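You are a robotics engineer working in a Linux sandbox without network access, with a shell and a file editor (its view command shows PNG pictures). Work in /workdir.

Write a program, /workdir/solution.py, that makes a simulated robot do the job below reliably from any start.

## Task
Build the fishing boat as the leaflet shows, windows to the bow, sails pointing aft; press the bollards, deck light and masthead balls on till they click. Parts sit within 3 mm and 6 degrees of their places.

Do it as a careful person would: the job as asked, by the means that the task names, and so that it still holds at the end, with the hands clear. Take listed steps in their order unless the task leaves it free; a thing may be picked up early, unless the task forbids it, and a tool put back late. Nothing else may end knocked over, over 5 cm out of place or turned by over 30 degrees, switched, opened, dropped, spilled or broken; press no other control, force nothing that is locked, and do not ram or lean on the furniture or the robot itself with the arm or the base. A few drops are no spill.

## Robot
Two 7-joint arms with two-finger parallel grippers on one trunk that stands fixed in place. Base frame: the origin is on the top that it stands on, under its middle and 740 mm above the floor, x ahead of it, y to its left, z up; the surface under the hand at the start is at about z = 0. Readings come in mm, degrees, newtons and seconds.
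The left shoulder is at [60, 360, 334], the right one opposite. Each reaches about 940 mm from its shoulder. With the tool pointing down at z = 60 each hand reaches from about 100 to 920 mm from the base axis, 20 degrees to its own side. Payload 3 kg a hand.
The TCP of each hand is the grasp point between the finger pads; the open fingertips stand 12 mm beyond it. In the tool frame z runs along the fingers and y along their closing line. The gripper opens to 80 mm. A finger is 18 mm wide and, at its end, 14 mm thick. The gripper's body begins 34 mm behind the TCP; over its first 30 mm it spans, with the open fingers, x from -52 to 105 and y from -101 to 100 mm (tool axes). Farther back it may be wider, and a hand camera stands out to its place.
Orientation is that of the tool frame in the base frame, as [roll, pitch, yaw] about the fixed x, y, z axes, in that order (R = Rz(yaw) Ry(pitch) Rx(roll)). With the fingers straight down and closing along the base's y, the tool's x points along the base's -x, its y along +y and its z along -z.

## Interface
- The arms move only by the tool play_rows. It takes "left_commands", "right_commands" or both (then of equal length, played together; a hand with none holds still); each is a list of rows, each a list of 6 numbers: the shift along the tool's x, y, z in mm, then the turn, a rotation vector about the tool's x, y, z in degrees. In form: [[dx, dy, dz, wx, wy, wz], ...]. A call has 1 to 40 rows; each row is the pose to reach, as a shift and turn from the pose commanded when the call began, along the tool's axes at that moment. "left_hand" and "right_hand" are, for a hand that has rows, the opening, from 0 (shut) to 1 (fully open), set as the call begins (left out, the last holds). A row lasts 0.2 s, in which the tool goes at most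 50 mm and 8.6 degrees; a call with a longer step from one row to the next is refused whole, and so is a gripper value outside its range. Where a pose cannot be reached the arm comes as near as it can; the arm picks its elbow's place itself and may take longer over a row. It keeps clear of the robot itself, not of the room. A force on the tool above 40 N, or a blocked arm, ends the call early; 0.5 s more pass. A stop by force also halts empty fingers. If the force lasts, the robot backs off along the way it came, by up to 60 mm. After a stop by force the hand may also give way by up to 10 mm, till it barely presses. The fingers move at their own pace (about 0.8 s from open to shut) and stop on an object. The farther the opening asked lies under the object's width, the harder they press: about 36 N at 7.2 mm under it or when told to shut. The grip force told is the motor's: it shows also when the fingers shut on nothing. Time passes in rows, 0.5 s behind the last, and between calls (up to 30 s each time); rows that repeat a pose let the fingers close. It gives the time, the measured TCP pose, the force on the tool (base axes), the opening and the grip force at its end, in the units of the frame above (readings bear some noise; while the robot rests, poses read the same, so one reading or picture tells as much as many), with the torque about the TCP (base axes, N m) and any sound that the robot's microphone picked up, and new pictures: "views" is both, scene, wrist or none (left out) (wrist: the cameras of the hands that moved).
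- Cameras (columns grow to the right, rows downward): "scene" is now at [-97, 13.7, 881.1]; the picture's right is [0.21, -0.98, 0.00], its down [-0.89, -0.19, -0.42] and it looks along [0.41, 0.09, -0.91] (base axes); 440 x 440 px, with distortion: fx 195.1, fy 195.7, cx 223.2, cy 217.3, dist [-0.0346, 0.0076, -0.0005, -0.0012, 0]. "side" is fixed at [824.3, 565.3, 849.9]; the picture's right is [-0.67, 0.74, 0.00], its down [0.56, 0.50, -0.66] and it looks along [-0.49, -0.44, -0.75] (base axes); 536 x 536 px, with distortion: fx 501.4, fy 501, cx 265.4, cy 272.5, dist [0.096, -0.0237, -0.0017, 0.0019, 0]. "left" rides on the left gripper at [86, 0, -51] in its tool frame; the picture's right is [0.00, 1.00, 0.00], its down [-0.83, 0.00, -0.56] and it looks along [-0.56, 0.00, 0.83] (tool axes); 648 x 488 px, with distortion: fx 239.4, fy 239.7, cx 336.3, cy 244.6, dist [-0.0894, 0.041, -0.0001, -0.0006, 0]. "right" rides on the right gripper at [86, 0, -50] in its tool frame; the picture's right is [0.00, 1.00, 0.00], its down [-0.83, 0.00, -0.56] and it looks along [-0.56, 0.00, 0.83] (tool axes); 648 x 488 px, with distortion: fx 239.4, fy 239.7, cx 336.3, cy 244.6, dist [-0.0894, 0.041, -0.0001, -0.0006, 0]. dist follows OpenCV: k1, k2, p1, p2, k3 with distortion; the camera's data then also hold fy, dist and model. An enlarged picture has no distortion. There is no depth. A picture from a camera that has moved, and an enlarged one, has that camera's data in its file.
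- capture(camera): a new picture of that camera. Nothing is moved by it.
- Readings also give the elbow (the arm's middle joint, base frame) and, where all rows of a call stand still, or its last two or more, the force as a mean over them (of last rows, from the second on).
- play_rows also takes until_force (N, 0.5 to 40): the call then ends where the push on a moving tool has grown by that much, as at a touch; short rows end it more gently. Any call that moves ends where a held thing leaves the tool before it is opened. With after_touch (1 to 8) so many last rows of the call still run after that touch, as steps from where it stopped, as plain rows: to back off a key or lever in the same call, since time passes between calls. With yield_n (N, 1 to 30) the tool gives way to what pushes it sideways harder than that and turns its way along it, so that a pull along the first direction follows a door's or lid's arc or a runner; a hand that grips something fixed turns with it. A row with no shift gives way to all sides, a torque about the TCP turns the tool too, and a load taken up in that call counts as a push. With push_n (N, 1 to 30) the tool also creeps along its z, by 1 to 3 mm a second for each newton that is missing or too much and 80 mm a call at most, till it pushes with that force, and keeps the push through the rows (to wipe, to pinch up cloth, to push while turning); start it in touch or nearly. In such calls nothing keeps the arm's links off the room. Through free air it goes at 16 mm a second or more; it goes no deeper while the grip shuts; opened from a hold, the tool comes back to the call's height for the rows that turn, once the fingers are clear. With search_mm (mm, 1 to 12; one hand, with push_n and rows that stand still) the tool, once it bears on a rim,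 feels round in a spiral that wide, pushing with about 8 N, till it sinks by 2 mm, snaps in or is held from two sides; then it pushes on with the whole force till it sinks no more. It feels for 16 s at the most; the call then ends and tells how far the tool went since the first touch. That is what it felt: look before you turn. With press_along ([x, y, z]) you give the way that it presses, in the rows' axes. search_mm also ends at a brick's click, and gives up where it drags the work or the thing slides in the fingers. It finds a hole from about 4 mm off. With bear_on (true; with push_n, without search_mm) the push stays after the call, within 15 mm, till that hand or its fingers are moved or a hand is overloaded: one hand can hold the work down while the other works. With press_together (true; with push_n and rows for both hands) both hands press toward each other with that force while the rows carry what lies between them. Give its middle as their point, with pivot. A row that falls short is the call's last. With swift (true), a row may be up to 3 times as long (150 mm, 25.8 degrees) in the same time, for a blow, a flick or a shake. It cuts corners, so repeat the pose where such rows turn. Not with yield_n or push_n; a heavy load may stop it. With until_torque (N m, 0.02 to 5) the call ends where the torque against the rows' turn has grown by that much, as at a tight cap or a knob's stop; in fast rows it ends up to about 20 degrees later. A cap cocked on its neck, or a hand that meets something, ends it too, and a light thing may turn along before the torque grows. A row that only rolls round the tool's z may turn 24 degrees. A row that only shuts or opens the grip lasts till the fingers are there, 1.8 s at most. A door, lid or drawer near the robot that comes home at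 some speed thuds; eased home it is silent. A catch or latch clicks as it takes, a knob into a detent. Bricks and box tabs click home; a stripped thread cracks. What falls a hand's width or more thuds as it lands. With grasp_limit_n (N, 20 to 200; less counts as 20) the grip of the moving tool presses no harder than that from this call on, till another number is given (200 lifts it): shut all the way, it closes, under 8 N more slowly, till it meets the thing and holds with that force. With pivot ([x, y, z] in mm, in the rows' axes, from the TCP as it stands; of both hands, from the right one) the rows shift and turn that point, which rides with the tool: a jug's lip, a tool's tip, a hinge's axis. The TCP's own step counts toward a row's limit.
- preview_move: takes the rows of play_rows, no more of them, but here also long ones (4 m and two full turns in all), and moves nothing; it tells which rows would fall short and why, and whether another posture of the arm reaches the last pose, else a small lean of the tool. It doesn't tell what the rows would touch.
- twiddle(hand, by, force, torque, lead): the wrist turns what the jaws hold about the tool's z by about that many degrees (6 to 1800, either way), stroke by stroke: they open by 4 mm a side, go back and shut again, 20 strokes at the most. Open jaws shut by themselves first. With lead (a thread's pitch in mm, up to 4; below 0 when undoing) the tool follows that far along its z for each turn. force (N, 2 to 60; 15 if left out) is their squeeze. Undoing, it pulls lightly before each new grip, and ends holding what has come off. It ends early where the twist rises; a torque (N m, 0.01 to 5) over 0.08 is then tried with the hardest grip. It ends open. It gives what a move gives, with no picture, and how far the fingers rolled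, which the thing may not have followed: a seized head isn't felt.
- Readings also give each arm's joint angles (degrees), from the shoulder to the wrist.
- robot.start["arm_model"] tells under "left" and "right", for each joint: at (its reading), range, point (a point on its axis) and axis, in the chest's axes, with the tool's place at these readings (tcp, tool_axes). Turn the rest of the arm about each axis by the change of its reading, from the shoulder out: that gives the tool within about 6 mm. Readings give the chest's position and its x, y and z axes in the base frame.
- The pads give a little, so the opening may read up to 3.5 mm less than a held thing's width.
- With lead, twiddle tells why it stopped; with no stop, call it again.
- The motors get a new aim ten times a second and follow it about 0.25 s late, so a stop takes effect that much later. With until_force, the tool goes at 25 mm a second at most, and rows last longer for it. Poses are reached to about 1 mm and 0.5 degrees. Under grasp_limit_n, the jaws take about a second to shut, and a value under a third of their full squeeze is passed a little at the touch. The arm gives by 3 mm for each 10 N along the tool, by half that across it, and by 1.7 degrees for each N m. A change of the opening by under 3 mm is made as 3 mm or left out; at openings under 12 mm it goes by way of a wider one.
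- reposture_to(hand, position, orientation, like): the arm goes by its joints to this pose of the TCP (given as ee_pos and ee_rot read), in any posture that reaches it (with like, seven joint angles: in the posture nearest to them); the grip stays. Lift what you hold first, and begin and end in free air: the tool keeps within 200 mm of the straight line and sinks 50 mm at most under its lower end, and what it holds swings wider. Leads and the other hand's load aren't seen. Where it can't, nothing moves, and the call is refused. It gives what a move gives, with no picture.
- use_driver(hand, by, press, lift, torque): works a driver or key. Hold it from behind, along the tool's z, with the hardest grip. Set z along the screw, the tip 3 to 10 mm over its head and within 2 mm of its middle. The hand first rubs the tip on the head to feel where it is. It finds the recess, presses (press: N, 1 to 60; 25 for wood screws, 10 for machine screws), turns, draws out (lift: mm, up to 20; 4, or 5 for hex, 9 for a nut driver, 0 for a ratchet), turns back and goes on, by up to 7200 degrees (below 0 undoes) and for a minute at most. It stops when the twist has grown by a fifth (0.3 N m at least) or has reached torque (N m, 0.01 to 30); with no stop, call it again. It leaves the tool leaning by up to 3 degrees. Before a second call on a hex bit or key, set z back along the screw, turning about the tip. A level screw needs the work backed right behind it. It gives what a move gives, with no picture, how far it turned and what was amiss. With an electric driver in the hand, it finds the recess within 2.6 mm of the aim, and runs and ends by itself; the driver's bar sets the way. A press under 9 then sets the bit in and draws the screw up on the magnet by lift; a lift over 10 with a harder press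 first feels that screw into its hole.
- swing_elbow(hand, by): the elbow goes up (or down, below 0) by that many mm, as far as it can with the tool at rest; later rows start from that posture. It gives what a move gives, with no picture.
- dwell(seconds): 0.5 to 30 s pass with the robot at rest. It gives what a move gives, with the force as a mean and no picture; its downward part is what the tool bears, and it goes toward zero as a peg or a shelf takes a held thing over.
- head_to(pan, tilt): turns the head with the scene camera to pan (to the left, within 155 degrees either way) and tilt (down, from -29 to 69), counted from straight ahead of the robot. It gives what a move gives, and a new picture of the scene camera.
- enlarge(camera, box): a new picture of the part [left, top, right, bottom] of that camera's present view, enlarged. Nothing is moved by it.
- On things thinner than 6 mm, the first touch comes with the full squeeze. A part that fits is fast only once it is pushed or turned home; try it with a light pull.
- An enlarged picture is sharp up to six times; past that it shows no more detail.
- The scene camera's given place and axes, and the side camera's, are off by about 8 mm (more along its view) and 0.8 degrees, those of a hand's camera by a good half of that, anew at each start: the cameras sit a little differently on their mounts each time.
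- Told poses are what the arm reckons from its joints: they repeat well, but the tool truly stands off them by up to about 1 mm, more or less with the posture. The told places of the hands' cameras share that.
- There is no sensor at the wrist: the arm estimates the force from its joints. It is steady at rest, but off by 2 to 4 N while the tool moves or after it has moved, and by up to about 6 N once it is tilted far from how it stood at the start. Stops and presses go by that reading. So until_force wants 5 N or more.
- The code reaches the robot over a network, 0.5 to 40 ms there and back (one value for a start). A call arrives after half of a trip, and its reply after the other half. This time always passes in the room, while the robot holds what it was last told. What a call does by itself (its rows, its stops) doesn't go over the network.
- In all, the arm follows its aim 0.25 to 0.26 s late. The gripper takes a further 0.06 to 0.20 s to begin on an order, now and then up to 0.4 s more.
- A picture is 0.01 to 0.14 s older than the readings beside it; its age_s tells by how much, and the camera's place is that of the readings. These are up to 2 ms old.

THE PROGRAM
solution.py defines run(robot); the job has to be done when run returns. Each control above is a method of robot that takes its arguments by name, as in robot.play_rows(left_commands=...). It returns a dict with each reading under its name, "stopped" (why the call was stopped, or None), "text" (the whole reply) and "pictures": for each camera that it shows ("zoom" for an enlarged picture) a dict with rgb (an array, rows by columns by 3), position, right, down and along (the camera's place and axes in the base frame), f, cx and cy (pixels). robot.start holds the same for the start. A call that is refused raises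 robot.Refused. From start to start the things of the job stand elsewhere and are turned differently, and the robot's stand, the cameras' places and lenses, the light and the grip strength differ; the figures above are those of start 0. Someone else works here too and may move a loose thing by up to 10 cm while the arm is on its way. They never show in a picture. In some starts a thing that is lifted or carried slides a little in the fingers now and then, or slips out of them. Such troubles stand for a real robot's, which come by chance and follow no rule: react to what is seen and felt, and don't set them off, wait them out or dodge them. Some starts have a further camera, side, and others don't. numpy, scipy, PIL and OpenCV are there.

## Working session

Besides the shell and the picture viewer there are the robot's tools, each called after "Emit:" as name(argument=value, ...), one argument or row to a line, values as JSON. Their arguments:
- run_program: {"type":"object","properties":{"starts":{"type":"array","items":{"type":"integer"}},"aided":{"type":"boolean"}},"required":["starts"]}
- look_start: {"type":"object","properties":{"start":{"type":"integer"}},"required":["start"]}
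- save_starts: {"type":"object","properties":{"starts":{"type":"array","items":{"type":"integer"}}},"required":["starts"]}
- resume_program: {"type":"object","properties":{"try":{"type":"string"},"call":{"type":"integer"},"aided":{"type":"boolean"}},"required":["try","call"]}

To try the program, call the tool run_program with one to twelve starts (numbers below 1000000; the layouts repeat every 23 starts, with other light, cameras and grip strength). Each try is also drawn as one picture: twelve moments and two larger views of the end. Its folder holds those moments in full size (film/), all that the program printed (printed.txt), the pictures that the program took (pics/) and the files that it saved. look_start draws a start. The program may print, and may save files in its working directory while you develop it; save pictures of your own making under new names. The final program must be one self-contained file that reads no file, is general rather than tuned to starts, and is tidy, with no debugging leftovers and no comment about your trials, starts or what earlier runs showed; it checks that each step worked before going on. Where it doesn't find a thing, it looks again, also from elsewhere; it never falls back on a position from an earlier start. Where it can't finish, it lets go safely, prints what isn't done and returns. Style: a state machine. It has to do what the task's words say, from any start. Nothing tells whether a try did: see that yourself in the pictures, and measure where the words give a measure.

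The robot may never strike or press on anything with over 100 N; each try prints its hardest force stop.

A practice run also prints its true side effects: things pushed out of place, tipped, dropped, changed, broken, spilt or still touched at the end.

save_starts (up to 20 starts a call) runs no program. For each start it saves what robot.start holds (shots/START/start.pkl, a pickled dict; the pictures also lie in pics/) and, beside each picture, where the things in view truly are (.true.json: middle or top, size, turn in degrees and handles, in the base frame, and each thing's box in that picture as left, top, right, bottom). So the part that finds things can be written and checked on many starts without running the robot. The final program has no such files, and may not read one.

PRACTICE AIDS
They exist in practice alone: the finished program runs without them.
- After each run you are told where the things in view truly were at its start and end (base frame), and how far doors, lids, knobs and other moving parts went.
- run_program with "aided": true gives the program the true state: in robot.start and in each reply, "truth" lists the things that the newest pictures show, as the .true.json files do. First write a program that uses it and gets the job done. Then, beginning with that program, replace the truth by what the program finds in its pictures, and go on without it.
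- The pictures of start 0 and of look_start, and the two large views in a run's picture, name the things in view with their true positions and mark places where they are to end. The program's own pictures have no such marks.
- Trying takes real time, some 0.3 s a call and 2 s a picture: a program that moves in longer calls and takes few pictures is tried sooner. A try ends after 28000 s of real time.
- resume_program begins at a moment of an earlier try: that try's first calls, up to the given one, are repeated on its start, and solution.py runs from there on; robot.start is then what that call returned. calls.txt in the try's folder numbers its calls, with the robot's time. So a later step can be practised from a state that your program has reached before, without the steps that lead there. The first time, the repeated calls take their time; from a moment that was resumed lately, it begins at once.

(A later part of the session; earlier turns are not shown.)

```bash
cd /workdir && cat src/c_vision.py src/d_kit.py
```

```text
# ---------------------------------------------------------------- fitting shapes to pictures

FAINT_EDGE = 0.02
TABLE_GREEN = np.array([108.0, 126.0, 100.0])
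# Ranges of hue (degrees), saturation and brightness, in a picture balanced so that the table has the colour above.
PALETTE = {
    "table": [(58, 142, 0.08, 0.37, 0.12, 0.8)],
    "red": [(345, 11, 0.45, 1, 0.12, 1)],
    "orange": [(11, 29, 0.55, 1, 0.12, 1)],
    "gold": [(31, 60, 0.5, 1, 0.1, 1)],
    "wood": [(12, 50, 0.25, 1, 0.08, 1)],
    "moss": [(106, 145, 0.3, 1, 0.06, 0.55)],
    "green": [(112, 145, 0.42, 1, 0.1, 1)],
    "teal": [(150, 195, 0.35, 1, 0.06, 1)],
    "blue": [(200, 250, 0.4, 1, 0.08, 1)],
    "white": [(160, 58, 0, 0.36, 0.3, 1), (0, 359.9, 0, 0.08, 0.3, 1)],
    "black": [(0, 359.9, 0, 1, 0, 0.11), (160, 58, 0, 0.3, 0, 0.38), (0, 359.9, 0, 0.1, 0, 0.38)],
}


class View:
    """One picture with its camera. `told` is the camera's pose as reported, `pose` as calibrated."""

    def __init__(self, picture, correction=np.eye(4)):
        self.rgb = np.ascontiguousarray(picture["rgb"])
        self.size = np.array(self.rgb.shape[1::-1])
        axes = np.array([picture["right"], picture["down"], picture["along"]], float).T
        self.told = frame(picture["position"], rotation=Rotation.from_matrix(axes).as_matrix())
        self.pose = self.told @ correction
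        self.focal = np.array([picture["f"], picture.get("fy", picture["f"])], float)
        self.centre = np.array([picture["cx"], picture["cy"]], float) - 0.5
        self.dist = np.array(picture.get("dist", np.zeros(5)), float)
        self.robot = []         # (shape, pose) of the robot's own parts, which hide things
        self.screens = []       # the same for the things that may stand in front of a shape being fitted
        self.tool = None        # the pose of the hand that carries the camera
        self.green = TABLE_GREEN
        self._hsv, self._masks, self._tensors = None, {}, {}

    def balance(self, green):
        """Takes the picture's colour cast from the table, whose colour in it is about `green`."""
        some = self.rgb[::3, ::3].reshape(-1, 3)
        alike = some[np.ptp(np.log((some + 1.0) / green), axis=1) < 0.1]
        self.green = np.median(alike, 0) if len(alike) > 0.1 * len(some) else green
        even = cv2.GaussianBlur(self.rgb, (0, 0), 0.7) * (TABLE_GREEN / self.green / 255)
        self._hsv, self._masks = cv2.cvtColor(even.astype(np.float32), cv2.COLOR_RGB2HSV), {}
        return self

    def mask(self, *colours):
        """Which pixels have one of these colours."""
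        hue, saturation, brightness = self._hsv[..., 0], self._hsv[..., 1], np.minimum(self._hsv[..., 2], 1)
        for colour in set(colours) - set(self._masks):
            self._masks[colour] = np.any([
                ((hue - first) % 360 <= (last - first) % 360) & (saturation >= pale) & (saturation <= rich)
                & (brightness >= dark) & (brightness <= light)
                for first, last, pale, rich, dark, light in PALETTE[colour]], 0)
        return np.any([self._masks[colour] for colour in colours], 0)

    @property
    def eye(self):
        return self.pose[:3, 3]

    def pixels(self, points):
        """Pixels of points given in the camera's axes."""
        flat = points[..., :2] / np.maximum(points[..., 2:], 1e-3)
        return flat * self._bulge(flat) * self.focal + self.centre

    def _bulge(self, flat):
        r2 = np.minimum(np.sum(flat ** 2, -1, keepdims=True), 5.0)
        return 1 + r2 * (self.dist[0] + r2 * (self.dist[1] + r2 * self.dist[4]))

    def project(self, points):
        """Pixels of points given in the base frame."""
        return self.pixels(carry(inverse(self.pose), points))

    def rays(self, pixels):
        """Base-frame directions of pixels."""
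        seen = flat = (np.asarray(pixels, float) - self.centre) / self.focal
        for _ in range(8):
            flat = seen / self._bulge(flat)
        return np.concatenate([flat, np.ones_like(flat[..., :1])], -1) @ self.pose[:3, :3].T

    def ground(self, pixels, z=0.0):
        """Where the rays through the pixels come down to the height z; far away where they don't."""
        rays = self.rays(pixels)
        return self.eye + rays * (z - self.eye[2]) / np.minimum(rays[..., 2:], -1e-3)

    def within(self, pixels, border=0):
        return np.all((pixels >= border) & (pixels <= self.size - 1 - border), -1)

    def frames(self, points, border=0):
        """Which base-frame points lie in the picture."""
        return self.within(self.project(points), border) & ((points - self.eye) @ self.pose[:3, 2] > 20)

    def shows(self, points, screens=(), margin=0.0):
        """Which base-frame points lie in the picture, hidden neither by the robot nor by those screens."""
        shown = self.frames(points, 3)
        shown[shown] = ~screened(self.eye, points[shown], [*self.robot, *screens], margin)
        return shown

    def sample(self, image, points):
        """An image's values at base-frame points; a point outside the picture gets that of the border."""
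        pixels = np.clip(self.project(points).round(), 0, self.size - 1).astype(int)
        return image[pixels[..., 1], pixels[..., 0]]

    def contrast(self, pixels, normals, blur):
        """How sharply the colour changes across the given lines, less how much it changes along them."""
        if blur not in self._tensors:
            tones = cv2.GaussianBlur(np.log(self.rgb.astype(np.float32) + 40), (0, 0), blur)
            gx, gy = (cv2.Sobel(tones, cv2.CV_32F, *d, scale=blur / 8) for d in ((1, 0), (0, 1)))
            self._tensors[blur] = np.dstack([(gx * gx).sum(2), (gx * gy).sum(2), (gy * gy).sum(2)])
        t = cv2.remap(self._tensors[blur], pixels.astype(np.float32), None, cv2.INTER_LINEAR)
        nx, ny = normals[:, :1], normals[:, 1:]
        across = t[..., 0] * nx * nx + 2 * t[..., 1] * nx * ny + t[..., 2] * ny * ny
        return np.sqrt(np.maximum(across - 2 * (t[..., 0] + t[..., 2] - across), 0))


class Sight:
    """The visible edge points of a shape in one view. `relative` is the shape's pose in the camera's axes."""

    def __init__(self, view, shape, relative, limit=1200):
        eye = inverse(relative)[:3, 3]
        chosen = shape.outline(eye)
        seen = carry(relative, shape.points[chosen])
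        chosen = chosen[(seen[:, 2] > 20) & view.within(view.pixels(seen), 4)]
        chosen = chosen[::1 + len(chosen) // limit]
        chosen = chosen[~shape.hides(eye, shape.points[chosen])]
        placed = carry(view.pose @ relative, shape.points[chosen])
        self.view = view
        self.chosen = chosen[~screened(view.eye, placed, view.robot + view.screens, 0.4)]
        self.points = shape.points[self.chosen]
        self.pixels = self.at(relative)
        along = unit(view.pixels(carry(relative, self.points + 0.1 * shape.tangents[self.chosen])) - self.pixels)
        self.normals = along[:, ::-1] * [1, -1]

    def at(self, relative):
        return self.view.pixels(carry(relative, self.points))

    def edges(self, width):
        """For each point: how far along its normal the best edge lies, and how clear that edge is (0 to 1)."""
        offsets = span(width + 1, 0.5)
        probes = self.pixels[:, None] + offsets[:, None] * self.normals[:, None]
        strength = self.view.contrast(probes, self.normals, 1.0)
        left, mid, right = strength[:, :-2], strength[:, 1:-1], strength[:, 2:]
        clear = mid ** 2 / (mid ** 2 + FAINT_EDGE ** 2) * ((mid > left) & (mid >= right))
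        best = np.argmax(clear * np.sqrt(np.sqrt(mid)) * np.exp(-(offsets[1:-1] / width) ** 2), 1)
        left, mid, right, clear = (a[np.arange(len(best)), best] for a in (left, mid, right, clear))
        between = np.clip(0.25 * (left - right) / np.minimum(left - 2 * mid + right, -1e-9), -0.5, 0.5)
        return offsets[1:-1][best] + between, clear


def sweep(view, shape, colours, poses, reach):
    """Slides each pose over the table to where its silhouette has the colours and its surroundings have not.

    Returns (score, pose) for each, the best first. A score of 1 is a perfect match.
    """
    cell = min(shape.radius / 22, (shape.high - shape.low).min() / 6)
    middle = carry(poses[0], shape.middle)

    def cast(points):
        """Along the rays to the level of the middle, in cells from it."""
        rays = points.reshape(-1, 3) - view.eye
        return (view.eye + rays * (middle[2] - view.eye[2]) / np.minimum(rays[:, 2:], -1) - middle)[:, :2] / cell

    half = min(int(max(np.abs(cast(carry(pose, shape.corners))).max() for pose in poses)) + 6, 120)
    far = math.ceil(reach / cell)
    steps = span(half + far, 1) * cell
    points = middle + grid(steps, steps, [0.0])
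    coloured = view.sample(view.mask(*colours), points)
    coloured[coloured] = view.shows(points[coloured], view.screens)
    image = coloured.reshape(len(steps), -1)
    found = []
    for pose in poses:
        inside = np.zeros((2 * half + 1, 2 * half + 1), np.uint8)
        for rings in shape.solids:
            corners = np.round(8 * (cast(carry(pose, rings))[:, ::-1] + half)).astype(np.int32)
            cv2.fillConvexPoly(inside, cv2.convexHull(corners), 1, shift=3)
        around = cv2.dilate(inside, cv2.getStructuringElement(cv2.MORPH_ELLIPSE, (9, 9))) - inside
        template = inside / max(inside.sum(), 1) - around / max(around.sum(), 1)
        scores = cv2.matchTemplate(image.astype(np.float32), template.astype(np.float32), cv2.TM_CCORR)
        best = np.array(np.unravel_index(scores.argmax(), scores.shape))
        found.append((float(scores.max()), shifted(pose, [*((best - far) * cell), 0])))
    return sorted(found, key=lambda match: -match[0])


def search(view, shape, poses, shifts, blur=2.0):
    """The pose, out of `poses` each moved by each of `shifts`, whose edges match the picture best."""
    best, best_score = poses[0], -1.0
    to_camera = inverse(view.pose)
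    moves = shifts @ to_camera[:3, :3].T
    for pose in poses:
        sight = Sight(view, shape, to_camera @ pose, 400)
        if len(sight.points) < 10:
            continue
        probes = view.pixels(carry(to_camera @ pose, sight.points)[:, None] + moves)
        strength = view.contrast(probes, sight.normals, blur)
        scores = (strength / (strength + 3 * FAINT_EDGE)).sum(0) / (len(sight.points) + 10)
        if scores.max() > best_score:
            best, best_score = shifted(pose, shifts[scores.argmax()]), scores.max()
    return best, best_score


def fit(pairs, relatives, spread, widths=(8, 5, 3, 2, 2), start=None):
    """Adjusts parameters until shapes lie on the pictures' edges.

    pairs: (view, shape); relatives(x): each shape's pose in its camera's axes; spread: how far from zero each
    parameter is expected. Returns the parameters and the share of edge points that were found in place.
    """
    spread = np.asarray(spread, float)
    x = np.zeros(len(spread)) if start is None else np.array(start, float)
    share = 0.0
    for width in widths:
        sights = [Sight(view, shape, relative) for (view, shape), relative in zip(pairs, relatives(x))]
        used = [k for k, sight in enumerate(sights) if len(sight.points)]
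        if sum(len(sight.points) for sight in sights) < 12:
            return x, 0.0
        offset, clear = (np.concatenate(c) for c in zip(*(sights[k].edges(width) for k in used)))

        def moved(y):
            poses = relatives(y)
            return np.concatenate([np.sum((sights[k].at(poses[k]) - sights[k].pixels) * sights[k].normals, 1)
                                   for k in used])

        slope = np.stack([moved(x + step) / 0.01 for step in 0.01 * np.eye(len(x))], 1)
        change = np.zeros(len(x))
        for _ in range(5):
            miss = offset - slope @ change
            weight = 0.05 * clear / (1 + (miss / (0.4 * width)) ** 2) ** 2
            change = np.linalg.solve((slope.T * weight) @ slope + np.diag(spread ** -2),
                                     (slope.T * weight) @ offset - x / spread ** 2)
        x = x + change
        share = float(np.mean((np.abs(offset - slope @ change) < 1.3) * clear))
    return x, share


def refine(views, shape, pose, spread, widths=(8, 5, 3, 2, 2), about=(0, 0, 0)):
    """Fits a shape's pose to the views; spread: shift along, and turn about, the base axes at `about`."""
    pivot = frame(carry(pose, about))

    def moved(x):
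        return pivot @ nudge(x) @ inverse(pivot) @ pose

    x, share = fit([(view, shape) for view in views],
                   lambda y: [inverse(view.pose) @ moved(y) for view in views],
                   np.maximum(spread, 1e-3), widths)
    return moved(x), share


# ---------------------------------------------------------------- the kit, and the leaflet's steps
# A part's own axes: z up from its underside, x towards the bow once it is fitted.

DECK = 62.0
DECK_WIDTHS = [(-180.8, 41.2), (-160, 44.9), (-140, 48.05), (-120, 50.55), (-100, 52.65), (-80, 54.3), (-60, 55.4),
               (-40, 56.1), (-20, 56.45), (0, 56.5), (20, 56.2), (40, 55.2), (60, 53.35), (80, 50.3), (100, 45.5),
               (120, 38.75), (140, 29.8), (160, 18.1), (170, 11.2), (182.6, 1.5)]
DECK_EDGE = np.array(DECK_WIDTHS + [(x, -y) for x, y in DECK_WIDTHS[::-1]])
RAIL_EDGE = DECK_EDGE * [1.009, 1.0] + np.sign(DECK_EDGE) * [0.0, 1.8]
FORE_MAST, AFT_MAST, WINCH_PEG, HOLD, SQUARE_POST, ROUND_POST, STERN_PEGS = 102.6, -135.6, 140.6, 31.6, -43, -90, -164.6
RACK_TOP = 12.0


def peg(radius, bottom, top, x=0.0, y=0.0):
    return lathe([(radius, bottom), (radius, top - 0.9), (radius - 0.9, top)], x, y)


def hull_shape():
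    solids = [lathe([(10.5, DECK), (10.5, 85)], FORE_MAST), lathe([(10.5, DECK), (10.5, 97)], AFT_MAST),
              peg(4, DECK, 80, WINCH_PEG), peg(4, DECK, 120, ROUND_POST), block(8, 8, DECK, 126, SQUARE_POST),
              peg(2.95, 126, 136, SQUARE_POST), peg(3, DECK, 71, STERN_PEGS, 26), peg(3, DECK, 71, STERN_PEGS, -26),
              block(79.6, 54, DECK, 69.5, HOLD)]
    marks = [circle(5.4, 85, FORE_MAST), circle(5.4, 97, AFT_MAST), prism(DECK_EDGE, 0, DECK)[1],
             prism(RAIL_EDGE, 0, DECK)[1], *(rectangle(34.4, 46.5, 69.5, HOLD + x) for x in (19, -19))]
    return Shape(solids, marks, [prism(RAIL_EDGE, 0, DECK), block(230, 110, 0, 10)])


def rack_shape():
    sockets = [lathe([(11, RACK_TOP), (11, 37)], x, 35) for x in (75, -75)]
    pegs = [lathe([(4.5, RACK_TOP), (4.5, 62)], x, -35) for x in (75, -40)]
    return Shape([block(210, 119.4, 0, RACK_TOP - 0.6), *sockets], plain=pegs, step=2)


def wheelhouse_shape():
    sides = [rectangle(15.6, 13, y, 9, 20)[:, [0, 2, 1]] for y in (23, -23)]
    front = [rectangle(11.5, 13, 20, y, 20)[:, [2, 0, 1]] for y in (-13.6, 0, 13.6)]
    return Shape([block(40, 46, 0, 32)], [rectangle(8.9, 8.9, 32), *sides, *front])


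def sail_shape(height, foot, head):
    web = plate([(-7, 6), (-foot, 7), (-head[0], head[1]), (-7, height - 2)], -1.5, 1.5)
    return Shape([lathe([(8, 0), (8, height)]), web], [circle(5.45, height)])


@dataclass(eq=False)
class Kind:
    """What parts of one make share."""

    shape: Shape
    colours: tuple = ()             # its main colour first
    period: float = 0.0             # a turn that leaves it looking the same; 0: it is round
    widths: tuple = ()              # between the fingers when they close along its y and, if they can, its x
    holds: tuple = ()               # heights at which to grip it, the best first
    grippable: tuple = (0, 0)       # the heights between which the pads find a hold
    offsets: tuple = (0,)           # how far from its middle it may be gripped
    clicks: bool = False
    topples: bool = False           # left loose, it rather lies than stands
    reversible: bool = False        # it is the same upside down

    def rests(self):
        """The ways it can rest on a table, the likeliest first: (pose with its middle over the origin, period)."""
        ways = [((0, 0, 0), self.period), ((0, 90, 0), 360), ((180, 0, 0), self.period)]
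        if self.period:
            ways += [((90, 0, 0), 360), ((-90, 0, 0), 360), ((0, -90, 0), 360)][:int(self.period) // 120]
        if self.topples or self.reversible:
            ways = ways[1::-1] if self.topples else ways[:2]
        rests = []
        for turn, period in ways:
            pose = frame(rotation=spin(turn)) @ frame(-self.shape.middle)
            rests.append((shifted(pose, -carry(pose, self.shape.corners)[:, 2].min() * UP), period))
        return rests


def lamp(colour):
    return Kind(Shape([lathe([(6.5, 0), (6.5, 12), (4.6, 15.6), (1.5, 17)])], step=0.6), (colour,),
                widths=(13,), holds=(10.5,), grippable=(0, 12))


def fish_load(colour):
    return Kind(Shape([block(32, 44, 0, 24)], [rectangle(28.6, 40.6, 24)]), (colour, "white"), 180,
                (44, 32), (19, 22), (0, 24), (0, 6, -6))


HULL = Kind(hull_shape(), ("wood", "white", "black"), 360)
RACK = Kind(rack_shape(), ("wood", "white"), 360)
LEAFLET = Kind(Shape([plate([(0, 0), (153, 262), (156, 260), (4, 0)], -213, 213)],
                     plain=[plate([(4, 0), (156, 260), (200, 0)], -213, 213)], step=4, grain=6), ("white",), 360)
WINCH = Kind(Shape([lathe([(11, 0), (11, 3)]), lathe([(10.5, 3), (10.5, 19)]), lathe([(11, 19), (11, 22)])],
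                   [circle(5.15, 22)]), ("moss", "wood", "black"), widths=(22,), holds=(13, 16), grippable=(0, 22), reversible=True)
BOLLARD = Kind(Shape([lathe([(6.1, 0), (6.2, 8), (7.5, 16), (0.5, 18)])], step=0.6), ("black",),
               widths=(15,), holds=(11, 13), grippable=(0, 16), clicks=True)
DECKHOUSE = Kind(Shape([block(90, 54, 0, 26)], [rectangle(9, 9, 26, x) for x in (23.5, -23.5)]), ("white",), 180,
                 (54,), (20, 25), (0, 26), (8, -8, 0, 16, -16))
SMOKESTACK = Kind(Shape([lathe([(12.5, 0), (12.5, 46)]), lathe([(12.75, 27.5), (12.75, 37.6)])], [circle(4.8, 46)]),
                  ("black", "white"), widths=(25,), holds=(34, 40), grippable=(0, 46))
WHEELHOUSE = Kind(wheelhouse_shape(), ("gold", "black"), 360, (46, 40), (22, 28), (0, 32), (0, 8, -8))
ROOF = Kind(Shape([block(46, 58, 0, 8), peg(2.5, 8, 15, 0, 20.5), peg(2.5, 8, 15, 0, -20.5)], [rectangle(8.9, 8.9, 8)]),
            ("red",), 180, (58, 46), (9,), (0, 8), (0, 8, -8))
DECK_LIGHT = Kind(Shape([lathe([(8, 0), (8, 15), (5.2, 19.1), (1.5, 20)])], [circle(4, 0)], step=0.6), ("gold",),
                  widths=(16,), holds=(11, 13), grippable=(0, 15), clicks=True, topples=True)
MAST = Kind(Shape([lathe([(5, 0), (5, 130)]), peg(2.9, 130, 140)]), ("wood",),
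            widths=(10,), holds=(112, 122), grippable=(0, 130))
COLLAR = Kind(Shape([peg(9.5, 0, 16)], [circle(6.3, 16)], step=0.6), ("gold", "black"),
              widths=(19,), holds=(10,), grippable=(0, 16), reversible=True)
ORANGE_SAIL = Kind(sail_shape(85, 78, (43, 71)), ("orange",), 360, (16,), (76, 82), (0, 85))
WHITE_SAIL = Kind(sail_shape(72, 56, (31, 59.5)), ("white",), 360, (16,), (66, 72), (0, 72))
BALL = Kind(Shape([lathe([(7.4, 0), (7.4, 10.4), (5.7, 14.2), (2, 16.5)])], step=0.6), ("blue",),
            widths=(15,), holds=(10,), grippable=(0, 11), clicks=True)


@dataclass(eq=False)
class Step:
    """A part and its seat on the hull."""

    name: str
    kind: Kind
    seat: tuple                     # (x, y, z) of the part's underside, in the hull's axes
    slide: float                    # how far above its seat it meets the peg or socket
    racked: tuple = None            # where on the rack it is kept, for those that are
    on: str = None                  # the part that it is set on, if that is not the hull
    early: tuple = (0,)             # how far above its seat it may be let go, to slide down by itself


STEPS = [
    Step("winch drum", WINCH, (WINCH_PEG, 0, DECK), 18),
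    Step("port bollard", BOLLARD, (STERN_PEGS, 26, DECK), 9),
    Step("starboard bollard", BOLLARD, (STERN_PEGS, -26, DECK), 9),
    Step("orange fish load", fish_load("orange"), (HOLD + 19, 0, DECK), 7.5),
    Step("teal fish load", fish_load("teal"), (HOLD - 19, 0, DECK), 7.5),
    Step("deckhouse", DECKHOUSE, ((SQUARE_POST + ROUND_POST) / 2, 0, DECK), 74),
    Step("smokestack", SMOKESTACK, (ROUND_POST, 0, 88), 32),
    Step("wheelhouse", WHEELHOUSE, (SQUARE_POST, 0, 88), 48),
    Step("cabin roof", ROOF, (SQUARE_POST, 0, 120), 16),
    Step("deck light", DECK_LIGHT, (SQUARE_POST, 0, 128), 8),
    Step("red side lamp", lamp("red"), (SQUARE_POST, 20.5, 128), 7, on="cabin roof"),
    Step("green side lamp", lamp("green"), (SQUARE_POST, -20.5, 128), 7, on="cabin roof"),
    Step("fore mast", MAST, (FORE_MAST, 0, DECK), 23, (75, 35, RACK_TOP)),
    Step("aft mast", MAST, (AFT_MAST, 0, DECK), 35, (-75, 35, RACK_TOP)),
    Step("mast collar", COLLAR, (FORE_MAST, 0, 85), 117, on="fore mast", early=(0, 15, 30, 45, 60, 75)),
    Step("orange sail", ORANGE_SAIL, (FORE_MAST, 0, 101), 101, (75, -35, RACK_TOP), "fore mast"),
    Step("white sail", WHITE_SAIL, (AFT_MAST, 0, 97), 105, (-40, -35, RACK_TOP), "aft mast", (0, 3, 6, 10)),
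    Step("fore masthead ball", BALL, (FORE_MAST, 0, 192), 10, on="fore mast"),
    Step("aft masthead ball", BALL, (AFT_MAST, 0, 192), 10, on="aft mast"),
]
```

```bash
cd /workdir && cat src/e_arm.py src/f_world.py
```

```text
# ---------------------------------------------------------------- the arms' kinematics

UPPER_ARM = np.array([82.5, 0.0, 316.0])
FOREARM = np.array([-82.5, 0.0, 384.0])
WRIST_TO_TOOL = np.array([-88.0, 0.0, 207.0])
FINGERS_DOWN = np.diag([-1.0, 1.0, -1.0])
CAMERA_MOUNT = frame([86, 0, -51], rotation=spin([0, -34, 0]) @ spin([0, 0, 90]))
TOOL = 6
FINGERTIP = 12.0

# The right arm as rods of spheres: link, the rod's two ends in that link's axes, radius, room that it must keep.
ARM_RODS = [
    (0, (0, 0, -190), (0, 0, -120), 60, 0), (0, (0, -10, -80), (0, -78, 0), 58, 0),
    (1, (0, 78, 0), (0, 10, 80), 58, 0), (1, (0, 0, 120), (0, 0, 190), 58, 8),
    (2, (0, 0, 215), (35, 20, 270), 58, 10), (2, (82, 20, 316), (82, 62, 316), 56, 10),
    (3, (0, -20, 0), (0, -62, 0), 56, 10), (3, (-40, -25, 45), (-82, 0, 100), 58, 10),
    (4, (0, 0, -250), (0, 10, -210), 58, 10), (4, (0, 50, -185), (0, 55, -175), 45, 10),
    (4, (0, 76, -150), (0, 94, -45), 34, 10), (4, (0, 45, 0), (0, 82, 0), 50, 10),
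    (5, (0, 0, 0), (-45, 0, 0), 50, 8), (5, (-88, 0, -42), (-88, 0, 25), 47, 8),
    (6, (0, 0, -145), (0, 0, -130), 46, 6), (6, (0, 50, -122), (0, 70, -118), 20, 4),
    (6, (-12, -40, -127), (-9, -66, -123), 24, 6), (6, (12, -40, -127), (9, -66, -123), 24, 6),
    (6, (0, -80, -98), (0, 80, -98), 23, 3), (6, (0, -81, -76), (0, 81, -76), 23, 3),
    (6, (0, -82, -55), (0, 82, -55), 21, 2), (6, (-10, -93, -42), (-10, 93, -42), 8, 2),
    (6, (10, -93, -42), (10, 93, -42), 8, 2), (6, (-42, -10, -50), (-42, 10, -50), 12, 2),
    (6, (-40, 0, -60), (-40, 0, -72), 18, 2), (6, (35, 0, -97), (72, 0, -70), 10, 4),
    (6, (87, -4, -55), (87, 4, -55), 21, 4),
]
# One finger's spheres (x, y from the pad's face, z, radius).
FINGER_SPHERES = np.array([(x, y, z, 3) for x in (-6, 0, 6) for y in (3, 11) for z in (-3, 3, 9)]
                          + [(x, y, z, 6.5) for x in (-4, 4) for y, z in ((12, -9), (16, -16), (19, -23), (19, -30))])


def finger_shape():
    """One finger as its camera sees it, the pad's face at y = 0."""
    side = [(8.8, -5.1), (8.8, 8.7), (7.9, 10.8), (5.8, 11.7)]
    outline = side + [(-x, z) for x, z in side[::-1]]
    stem = np.array([rectangle(18, 7.3, -5.1, 0, 11.9), rectangle(21, 13.7, -22.4, 0, 18.9),
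                     rectangle(21, 13.7, -35, 0, 18.9)])
    return Shape([plate(outline, 0, 9.5)], plain=[plate(outline, 9.5, 14.3), stem], step=0.5)


FINGER = finger_shape()
PALM = Shape(plain=[block(40, 202, -120, -34)])


def finger_poses(opening):
    return [frame(yaw=yaw) @ frame([0, opening / 2, 0]) for yaw in (0, 180)]


def turns(axis, degrees):
    """Rotation matrices about the y (1) or z (2) axis for an array of angles."""
    angle = np.radians(degrees)
    out = np.zeros(angle.shape + (3, 3))
    a, b = (axis + 1) % 3, (axis + 2) % 3
    out[..., axis, axis] = 1
    out[..., a, a] = out[..., b, b] = np.cos(angle)
    out[..., b, a], out[..., a, b] = np.sin(angle), -np.sin(angle)
    return out


def tool_pose(xyz, yaw, tilt=0.0):
    """The tool with its fingers down, turned about the vertical; a positive tilt lifts its camera."""
    return frame(xyz, yaw) @ frame(rotation=FINGERS_DOWN @ spin([0, tilt, 0]))


class Arm:
    """Forward and inverse kinematics of one arm; joint angles in degrees, one posture to a row."""

    def __init__(self, name, start):
        model = start["arm_model"][name]
        self.name = name
        self.side = np.sign(model["axis"][0][2])
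        self.shoulder = np.round(np.add(start["chest position"], model["point"][0]))
        self.low, self.high = np.array(model["range"], float).T
        self.spheres = np.array([
            (link, *(centre * [1, self.side, 1]), radius, room) for link, a, b, radius, room in ARM_RODS
            for centre in np.linspace(a, b, 1 + math.ceil(math.dist(a, b) / (0.9 * radius)))])

    def hand_spheres(self, opening):
        """Rows of (link, x, y, z, radius, room to keep) for the hand with its fingers."""
        fingers = [np.c_[np.full(len(FINGER_SPHERES), TOOL), carry(pose, FINGER_SPHERES[:, :3]),
                         FINGER_SPHERES[:, 3], np.ones(len(FINGER_SPHERES))] for pose in finger_poses(opening)]
        return np.concatenate([self.spheres[self.spheres[:, 0] == TOOL], *fingers])

    def body_spheres(self, opening):
        return np.concatenate([self.spheres[self.spheres[:, 0] < TOOL], self.hand_spheres(opening)])

    def centres(self, q, spheres):
        """Where the spheres are (n, spheres, 3) in the postures q."""
        axes, origins = self.links(q)
        out = np.empty((len(axes), len(spheres), 3))
        for k in range(7):
            own = spheres[:, 0] == k
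            out[:, own] = spheres[own, 1:4] @ axes[:, k].transpose(0, 2, 1) + origins[:, k, None]
        return out

    def links(self, q):
        """Axes (n, 7, 3, 3) and origins (n, 7, 3) of the links behind the seven joints; the last is the tool."""
        q = np.atleast_2d(q)
        axes = [turns(2, self.side * q[:, 0])]
        for k in range(1, 7):
            axes.append(axes[-1] @ (turns(1, q[:, k]) if k % 2 else turns(2, self.side * q[:, k])))
        shoulder = np.tile(self.shoulder, (len(q), 1))
        elbow = shoulder + axes[2] @ UPPER_ARM
        wrist = elbow + axes[3] @ FOREARM
        origins = [shoulder, shoulder, shoulder, elbow, wrist, wrist, wrist + axes[5] @ WRIST_TO_TOOL]
        return np.stack(axes, 1), np.stack(origins, 1)

    def tool(self, q):
        axes, origins = self.links(q)
        return frame(origins[0, 6], rotation=axes[0, 6])

    def slack(self, q):
        """How far the joint nearest to an end is from it."""
        return np.minimum(q - self.low, self.high - q).min(-1)

    def postures(self, poses, step=4.0):
        """All postures for the tool poses, the last joint taken in steps: (index of the pose, posture)."""
        last = np.arange(self.low[6] + step, self.high[6], step)
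        index = np.repeat(np.arange(len(poses)), len(last))
        q7 = np.tile(last, len(poses))
        axes6 = poses[index, :3, :3] @ turns(2, -self.side * q7)
        reach = poses[index, :3, 3] - axes6 @ WRIST_TO_TOOL - self.shoulder
        upper, fore = np.linalg.norm(UPPER_ARM), np.linalg.norm(FOREARM)
        crook = math.degrees(math.atan2(UPPER_ARM[0], UPPER_ARM[2]) - math.atan2(FOREARM[0], FOREARM[2]))
        with np.errstate(invalid="ignore"):
            q4 = crook + np.degrees(np.arccos((np.sum(reach ** 2, 1) - upper ** 2 - fore ** 2) / (2 * upper * fore)))
            in4 = turns(1, -q4) @ UPPER_ARM + FOREARM
            in6 = np.einsum("nij,ni->nj", axes6, reach)
            roll = np.degrees(np.arcsin(-in6[:, 1] / in4[:, 0]))
        found = []
        for q5 in (roll, wrap(180 - roll)):
            q6 = np.degrees(np.arctan2(in4[:, 0] * np.cos(np.radians(q5)), in4[:, 2]) - np.arctan2(in6[:, 0], in6[:, 2]))
            axes3 = axes6 @ turns(1, -q6) @ turns(2, -q5) @ turns(1, -q4)
            for way in (1, -1):
                q1 = np.degrees(np.arctan2(way * axes3[:, 1, 2], way * axes3[:, 0, 2]))
                q2 = way * np.degrees(np.arccos(np.clip(axes3[:, 2, 2], -1, 1)))
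                q3 = np.degrees(np.arctan2(way * axes3[:, 2, 1], -way * axes3[:, 2, 0]))
                found.append(np.c_[self.side * q1, q2, self.side * q3, q4, self.side * q5, wrap(q6 - 70) + 70, q7])
        found = np.concatenate(found)
        possible = self.slack(found) > 0
        return np.tile(index, 4)[possible], found[possible]

    def follow(self, q, poses):
        """The postures that the least joint motion leads to, from q to nearby poses; NaN where there is none."""
        q = np.array(q, float, ndmin=2)
        for _ in range(5):
            axes, origins = self.links(q)
            tool = origins[:, 6]
            spins = np.stack([axes[:, k, :, 1] if k % 2 else self.side * axes[:, k, :, 2] for k in range(7)], 1)
            jacobian = np.concatenate([np.cross(spins, tool[:, None] - origins), 200 * spins], 2).transpose(0, 2, 1)
            miss = np.c_[poses[..., :3, 3] - tool,
                         100 * np.cross(axes[:, 6], poses[..., :3, :3], axisa=-2, axisb=-2).sum(1)]
            damped = jacobian @ jacobian.transpose(0, 2, 1) + 25 * np.eye(6)
            q = q + np.degrees(np.einsum("nij,ni->nj", jacobian, np.linalg.solve(damped, miss[..., None])[..., 0]))
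        q[~(np.linalg.norm(miss, axis=1) < 1.0)] = np.nan
        return q


# ---------------------------------------------------------------- what stands in the arms' way

TRAVEL_ROOM = 20.0                                      # kept free round a travelling arm
LEVERS = np.array([11, 11, 8, 9, 4, 4, 1.8])            # about how many mm a degree of each joint moves the hand


@dataclass(eq=False)
class Thing:
    """Something in the scene. `local` is its pose on its parent, or None while its place is unknown."""

    kind: Kind
    local: np.ndarray = None
    parent: "Thing" = None

    @property
    def shape(self):
        return self.kind.shape

    @property
    def pose(self):
        if self.parent is None or self.local is None:
            return self.local
        return None if self.parent.pose is None else self.parent.pose @ self.local

    def put(self, pose, parent=None):
        self.local, self.parent = pose if parent is None else inverse(parent.pose) @ pose, parent


def fixture(solids, pose=np.eye(4)):
    return Thing(Kind(Shape(plain=solids, grain=5)), pose)


def separation(a, a_radii, b, b_radii):
    """The gaps (n, i, j) between two sets of spheres whose centres are (n, i, 3) and (n or 1, j, 3)."""
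    squares = np.sum(a ** 2, -1)[:, :, None] + np.sum(b ** 2, -1)[:, None] - 2 * a @ b.transpose(0, 2, 1)
    return np.sqrt(np.maximum(squares, 0)) - a_radii[:, None] - b_radii


class World:
    """The robot, the room and the things on the table, as far as they are known."""

    def __init__(self, start):
        self.arms = [Arm(name, start) for name in ("right", "left")]
        self.postures, self.openings = {}, {}
        head = np.asarray(start["pictures"]["scene"]["position"], float)
        post = np.array([circle(22, 100, count=12), circle(40, head[2], head[0], head[1], count=12)])
        self.bases = {arm: fixture([lathe([(74, 0), (70, 70), (58, 140)]), block(165, 194, 0, 20, -72),
                                    block(150, 150, 0, 85, -55)], frame(arm.shoulder * [1, 1, 0])) for arm in self.arms}
        self.fixtures = [*self.bases.values(),
                         fixture([lathe([(50, 0), (50, 45), (36, 88)]), block(170, 60, 84, 110, -9), post]),
                         fixture([block(160, 160, -80, 80)], frame(head))]
        self.hull, self.rack, self.leaflet = Thing(HULL), Thing(RACK), Thing(LEAFLET)
        self.parts = {step: Thing(step.kind, frame(step.racked), self.rack) if step.racked else Thing(step.kind)
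                      for step in STEPS}
        self.clutter = []
        self.table = np.array([[-100.0, -600.0], [750.0, 600.0]])    # its near right and far left corners
        self.unknown = 230.0                                         # things not yet seen may stand this high

    def things(self, skip=()):
        every = [*self.fixtures, *self.clutter, self.hull, self.rack, self.leaflet, *self.parts.values()]
        return [thing for thing in every if thing not in skip and thing.pose is not None]

    def riders(self, thing):
        """The thing and all that it carries."""
        return [thing, *(rider for part in self.parts.values() if part.parent is thing for rider in self.riders(part))]

    def other(self, arm):
        return self.arms[1 - self.arms.index(arm)]

    def on_table(self, points, inset=0.0):
        return np.all((points[..., :2] > self.table[0] + inset) & (points[..., :2] < self.table[1] - inset), -1)

    def screens(self, skip=()):
        """The things as (shape, pose)."""
        return [(thing.shape, thing.pose) for thing in self.things(skip)]

    def beads(self, arm, with_hand=True):
        """An arm as it stands, as a screen."""
        spheres = arm.spheres[with_hand | (arm.spheres[:, 0] < TOOL - 1)]
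        return Beads(arm.centres(self.postures[arm], spheres)[0], spheres[:, 4]), np.eye(4)

    def room(self, centres, radii, skip=()):
        """The gap from each sphere to the table, the walls at its far and left edges, and the things."""
        points, radii = centres.reshape(-1, 3), np.broadcast_to(radii, centres.shape[:-1]).ravel()
        room = np.minimum(points[:, 2] - self.unknown, (self.table[1] - points[:, :2]).min(1))
        reach = radii + TRAVEL_ROOM
        lowest = points[:, 2] - reach
        for thing in self.things(skip):
            pose = thing.pose
            near = np.flatnonzero(lowest < carry(pose, thing.shape.corners)[:, 2].max())
            if len(near):
                found = thing.shape.distance(carry(inverse(pose), points[near]), reach[near])
                room[near] = np.minimum(room[near], found)
        return np.minimum(room - radii, TRAVEL_ROOM).reshape(centres.shape[:-1])

    def hand_room(self, arm, poses, opening, skip=()):
        """The room that the hand alone has at each of the tool poses; below 0 it would touch."""
        spheres = arm.hand_spheres(opening)
        centres = spheres[:, 1:4] @ poses[:, :3, :3].transpose(0, 2, 1) + poses[:, None, :3, 3]
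        return self.room(centres, spheres[:, 4] + spheres[:, 5], skip).min(1)

    def arm_room(self, arm, q, spheres, skip=(), idle=None):
        """The room that the spheres have in each posture, the other arm as it stands or in the posture `idle`."""
        link, radii = spheres[:, 0], spheres[:, 4] + spheres[:, 5]
        centres = arm.centres(q, spheres)
        room = np.full(centres.shape[:2], TRAVEL_ROOM)
        room[:, link > 1] = self.room(centres[:, link > 1], radii[link > 1], skip)
        other = self.other(arm)
        bulk = other.spheres[other.spheres[:, 4] > 15]
        beside = other.centres(self.postures[other] if idle is None else idle, bulk)
        big = (spheres[:, 4] > 6) | (spheres[:, 5] == 0)
        room = np.minimum(room.min(1), separation(centres[:, big], radii[big], beside, bulk[:, 4] + 15).min((1, 2)))
        upper, fore, hand = link < 3, link == 4, big & (link == TOOL)
        wrist = big & (link > 3) & ((link > 4) | (spheres[:, 3] > -100))
        folds = [(self.table[1, 1] - centres[:, link < 2, 1] - radii[link < 2]).min(1),
                 separation(centres[:, wrist], radii[wrist], centres[:, upper], spheres[upper, 4]).min((1, 2)),
                 separation(centres[:, hand], spheres[hand, 4], centres[:, fore], spheres[fore, 4] - 4).min((1, 2))]
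        folds = np.min(folds, 0)
        return np.where(folds < 0, np.minimum(folds, room), room)


def find_route(world, arm, goal, spheres, skip=()):
    """Postures that lead from where the arm stands to the goal, straight in the joints; None if none are found."""
    ends = np.array([world.postures[arm], goal])
    tools = np.array([arm.tool(q) for q in ends])
    end_room = world.arm_room(arm, ends, spheres, skip)
    random = np.random.default_rng(0)

    def passable(q):
        away = np.linalg.norm(arm.links(q)[1][:, TOOL, None] - tools[:, :3, 3], axis=2)
        needed = np.minimum((end_room - 1.5 + 0.15 * away).min(1), TRAVEL_ROOM - 1.5)
        return world.arm_room(arm, q, spheres, skip) >= needed

    def clear(a, b):
        line = np.linspace(a, b, 3 + int(np.abs(a - b) @ LEVERS / 25))
        return passable(line[2::5]).all() and passable(line).all()

    def detours(count, scatter):
        near = []
        for q, tool in zip(ends, tools):
            moves = random.normal(0, scatter, (count, 3)) + np.linspace(0, 240, count + 1)[1:, None] * UP
            q = np.tile(q, (count, 1))
            for share in (0.25, 0.5, 0.75, 1.0):
                q = arm.follow(q, np.array([shifted(tool, share * move) for move in moves]))
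            near.append(q[arm.slack(q) > 2])
        pool = np.concatenate([ends, *near])
        a, b = pool[random.integers(len(pool), size=(2, 2 * count))]
        mixed = a + (b - a) * random.random(a.shape).round(1) + random.normal(0, scatter / 4, a.shape)
        found = np.concatenate([*near, np.clip(mixed, arm.low + 5, arm.high - 5)])
        return found[passable(found)]

    nodes, tried = ends, {}
    for count, scatter in ((0, 0), (5, 0), (12, 40), (20, 80), (30, 120), (40, 160)):
        if count:
            nodes = np.concatenate([nodes, detours(count, scatter)])
        apart = np.abs(nodes[:, None] - nodes)
        cost = 25 + apart.max(2) + apart @ LEVERS / 20
        for (a, b), usable in tried.items():
            cost[a, b] *= usable
        for _ in range(150):
            before = dijkstra(cost, indices=1, return_predecessors=True)[1]
            if before[0] < 0:
                break
            path = [0]
            while path[-1] != 1:
                path.append(before[path[-1]])
            for a, b in itertools.pairwise(path):
                if (a, b) not in tried:
                    tried[a, b] = tried[b, a] = clear(nodes[a], nodes[b])
                if not tried[a, b]:
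                    cost[a, b] = cost[b, a] = 0
                    break
            else:
                return nodes[path[1:]]
    return None
```

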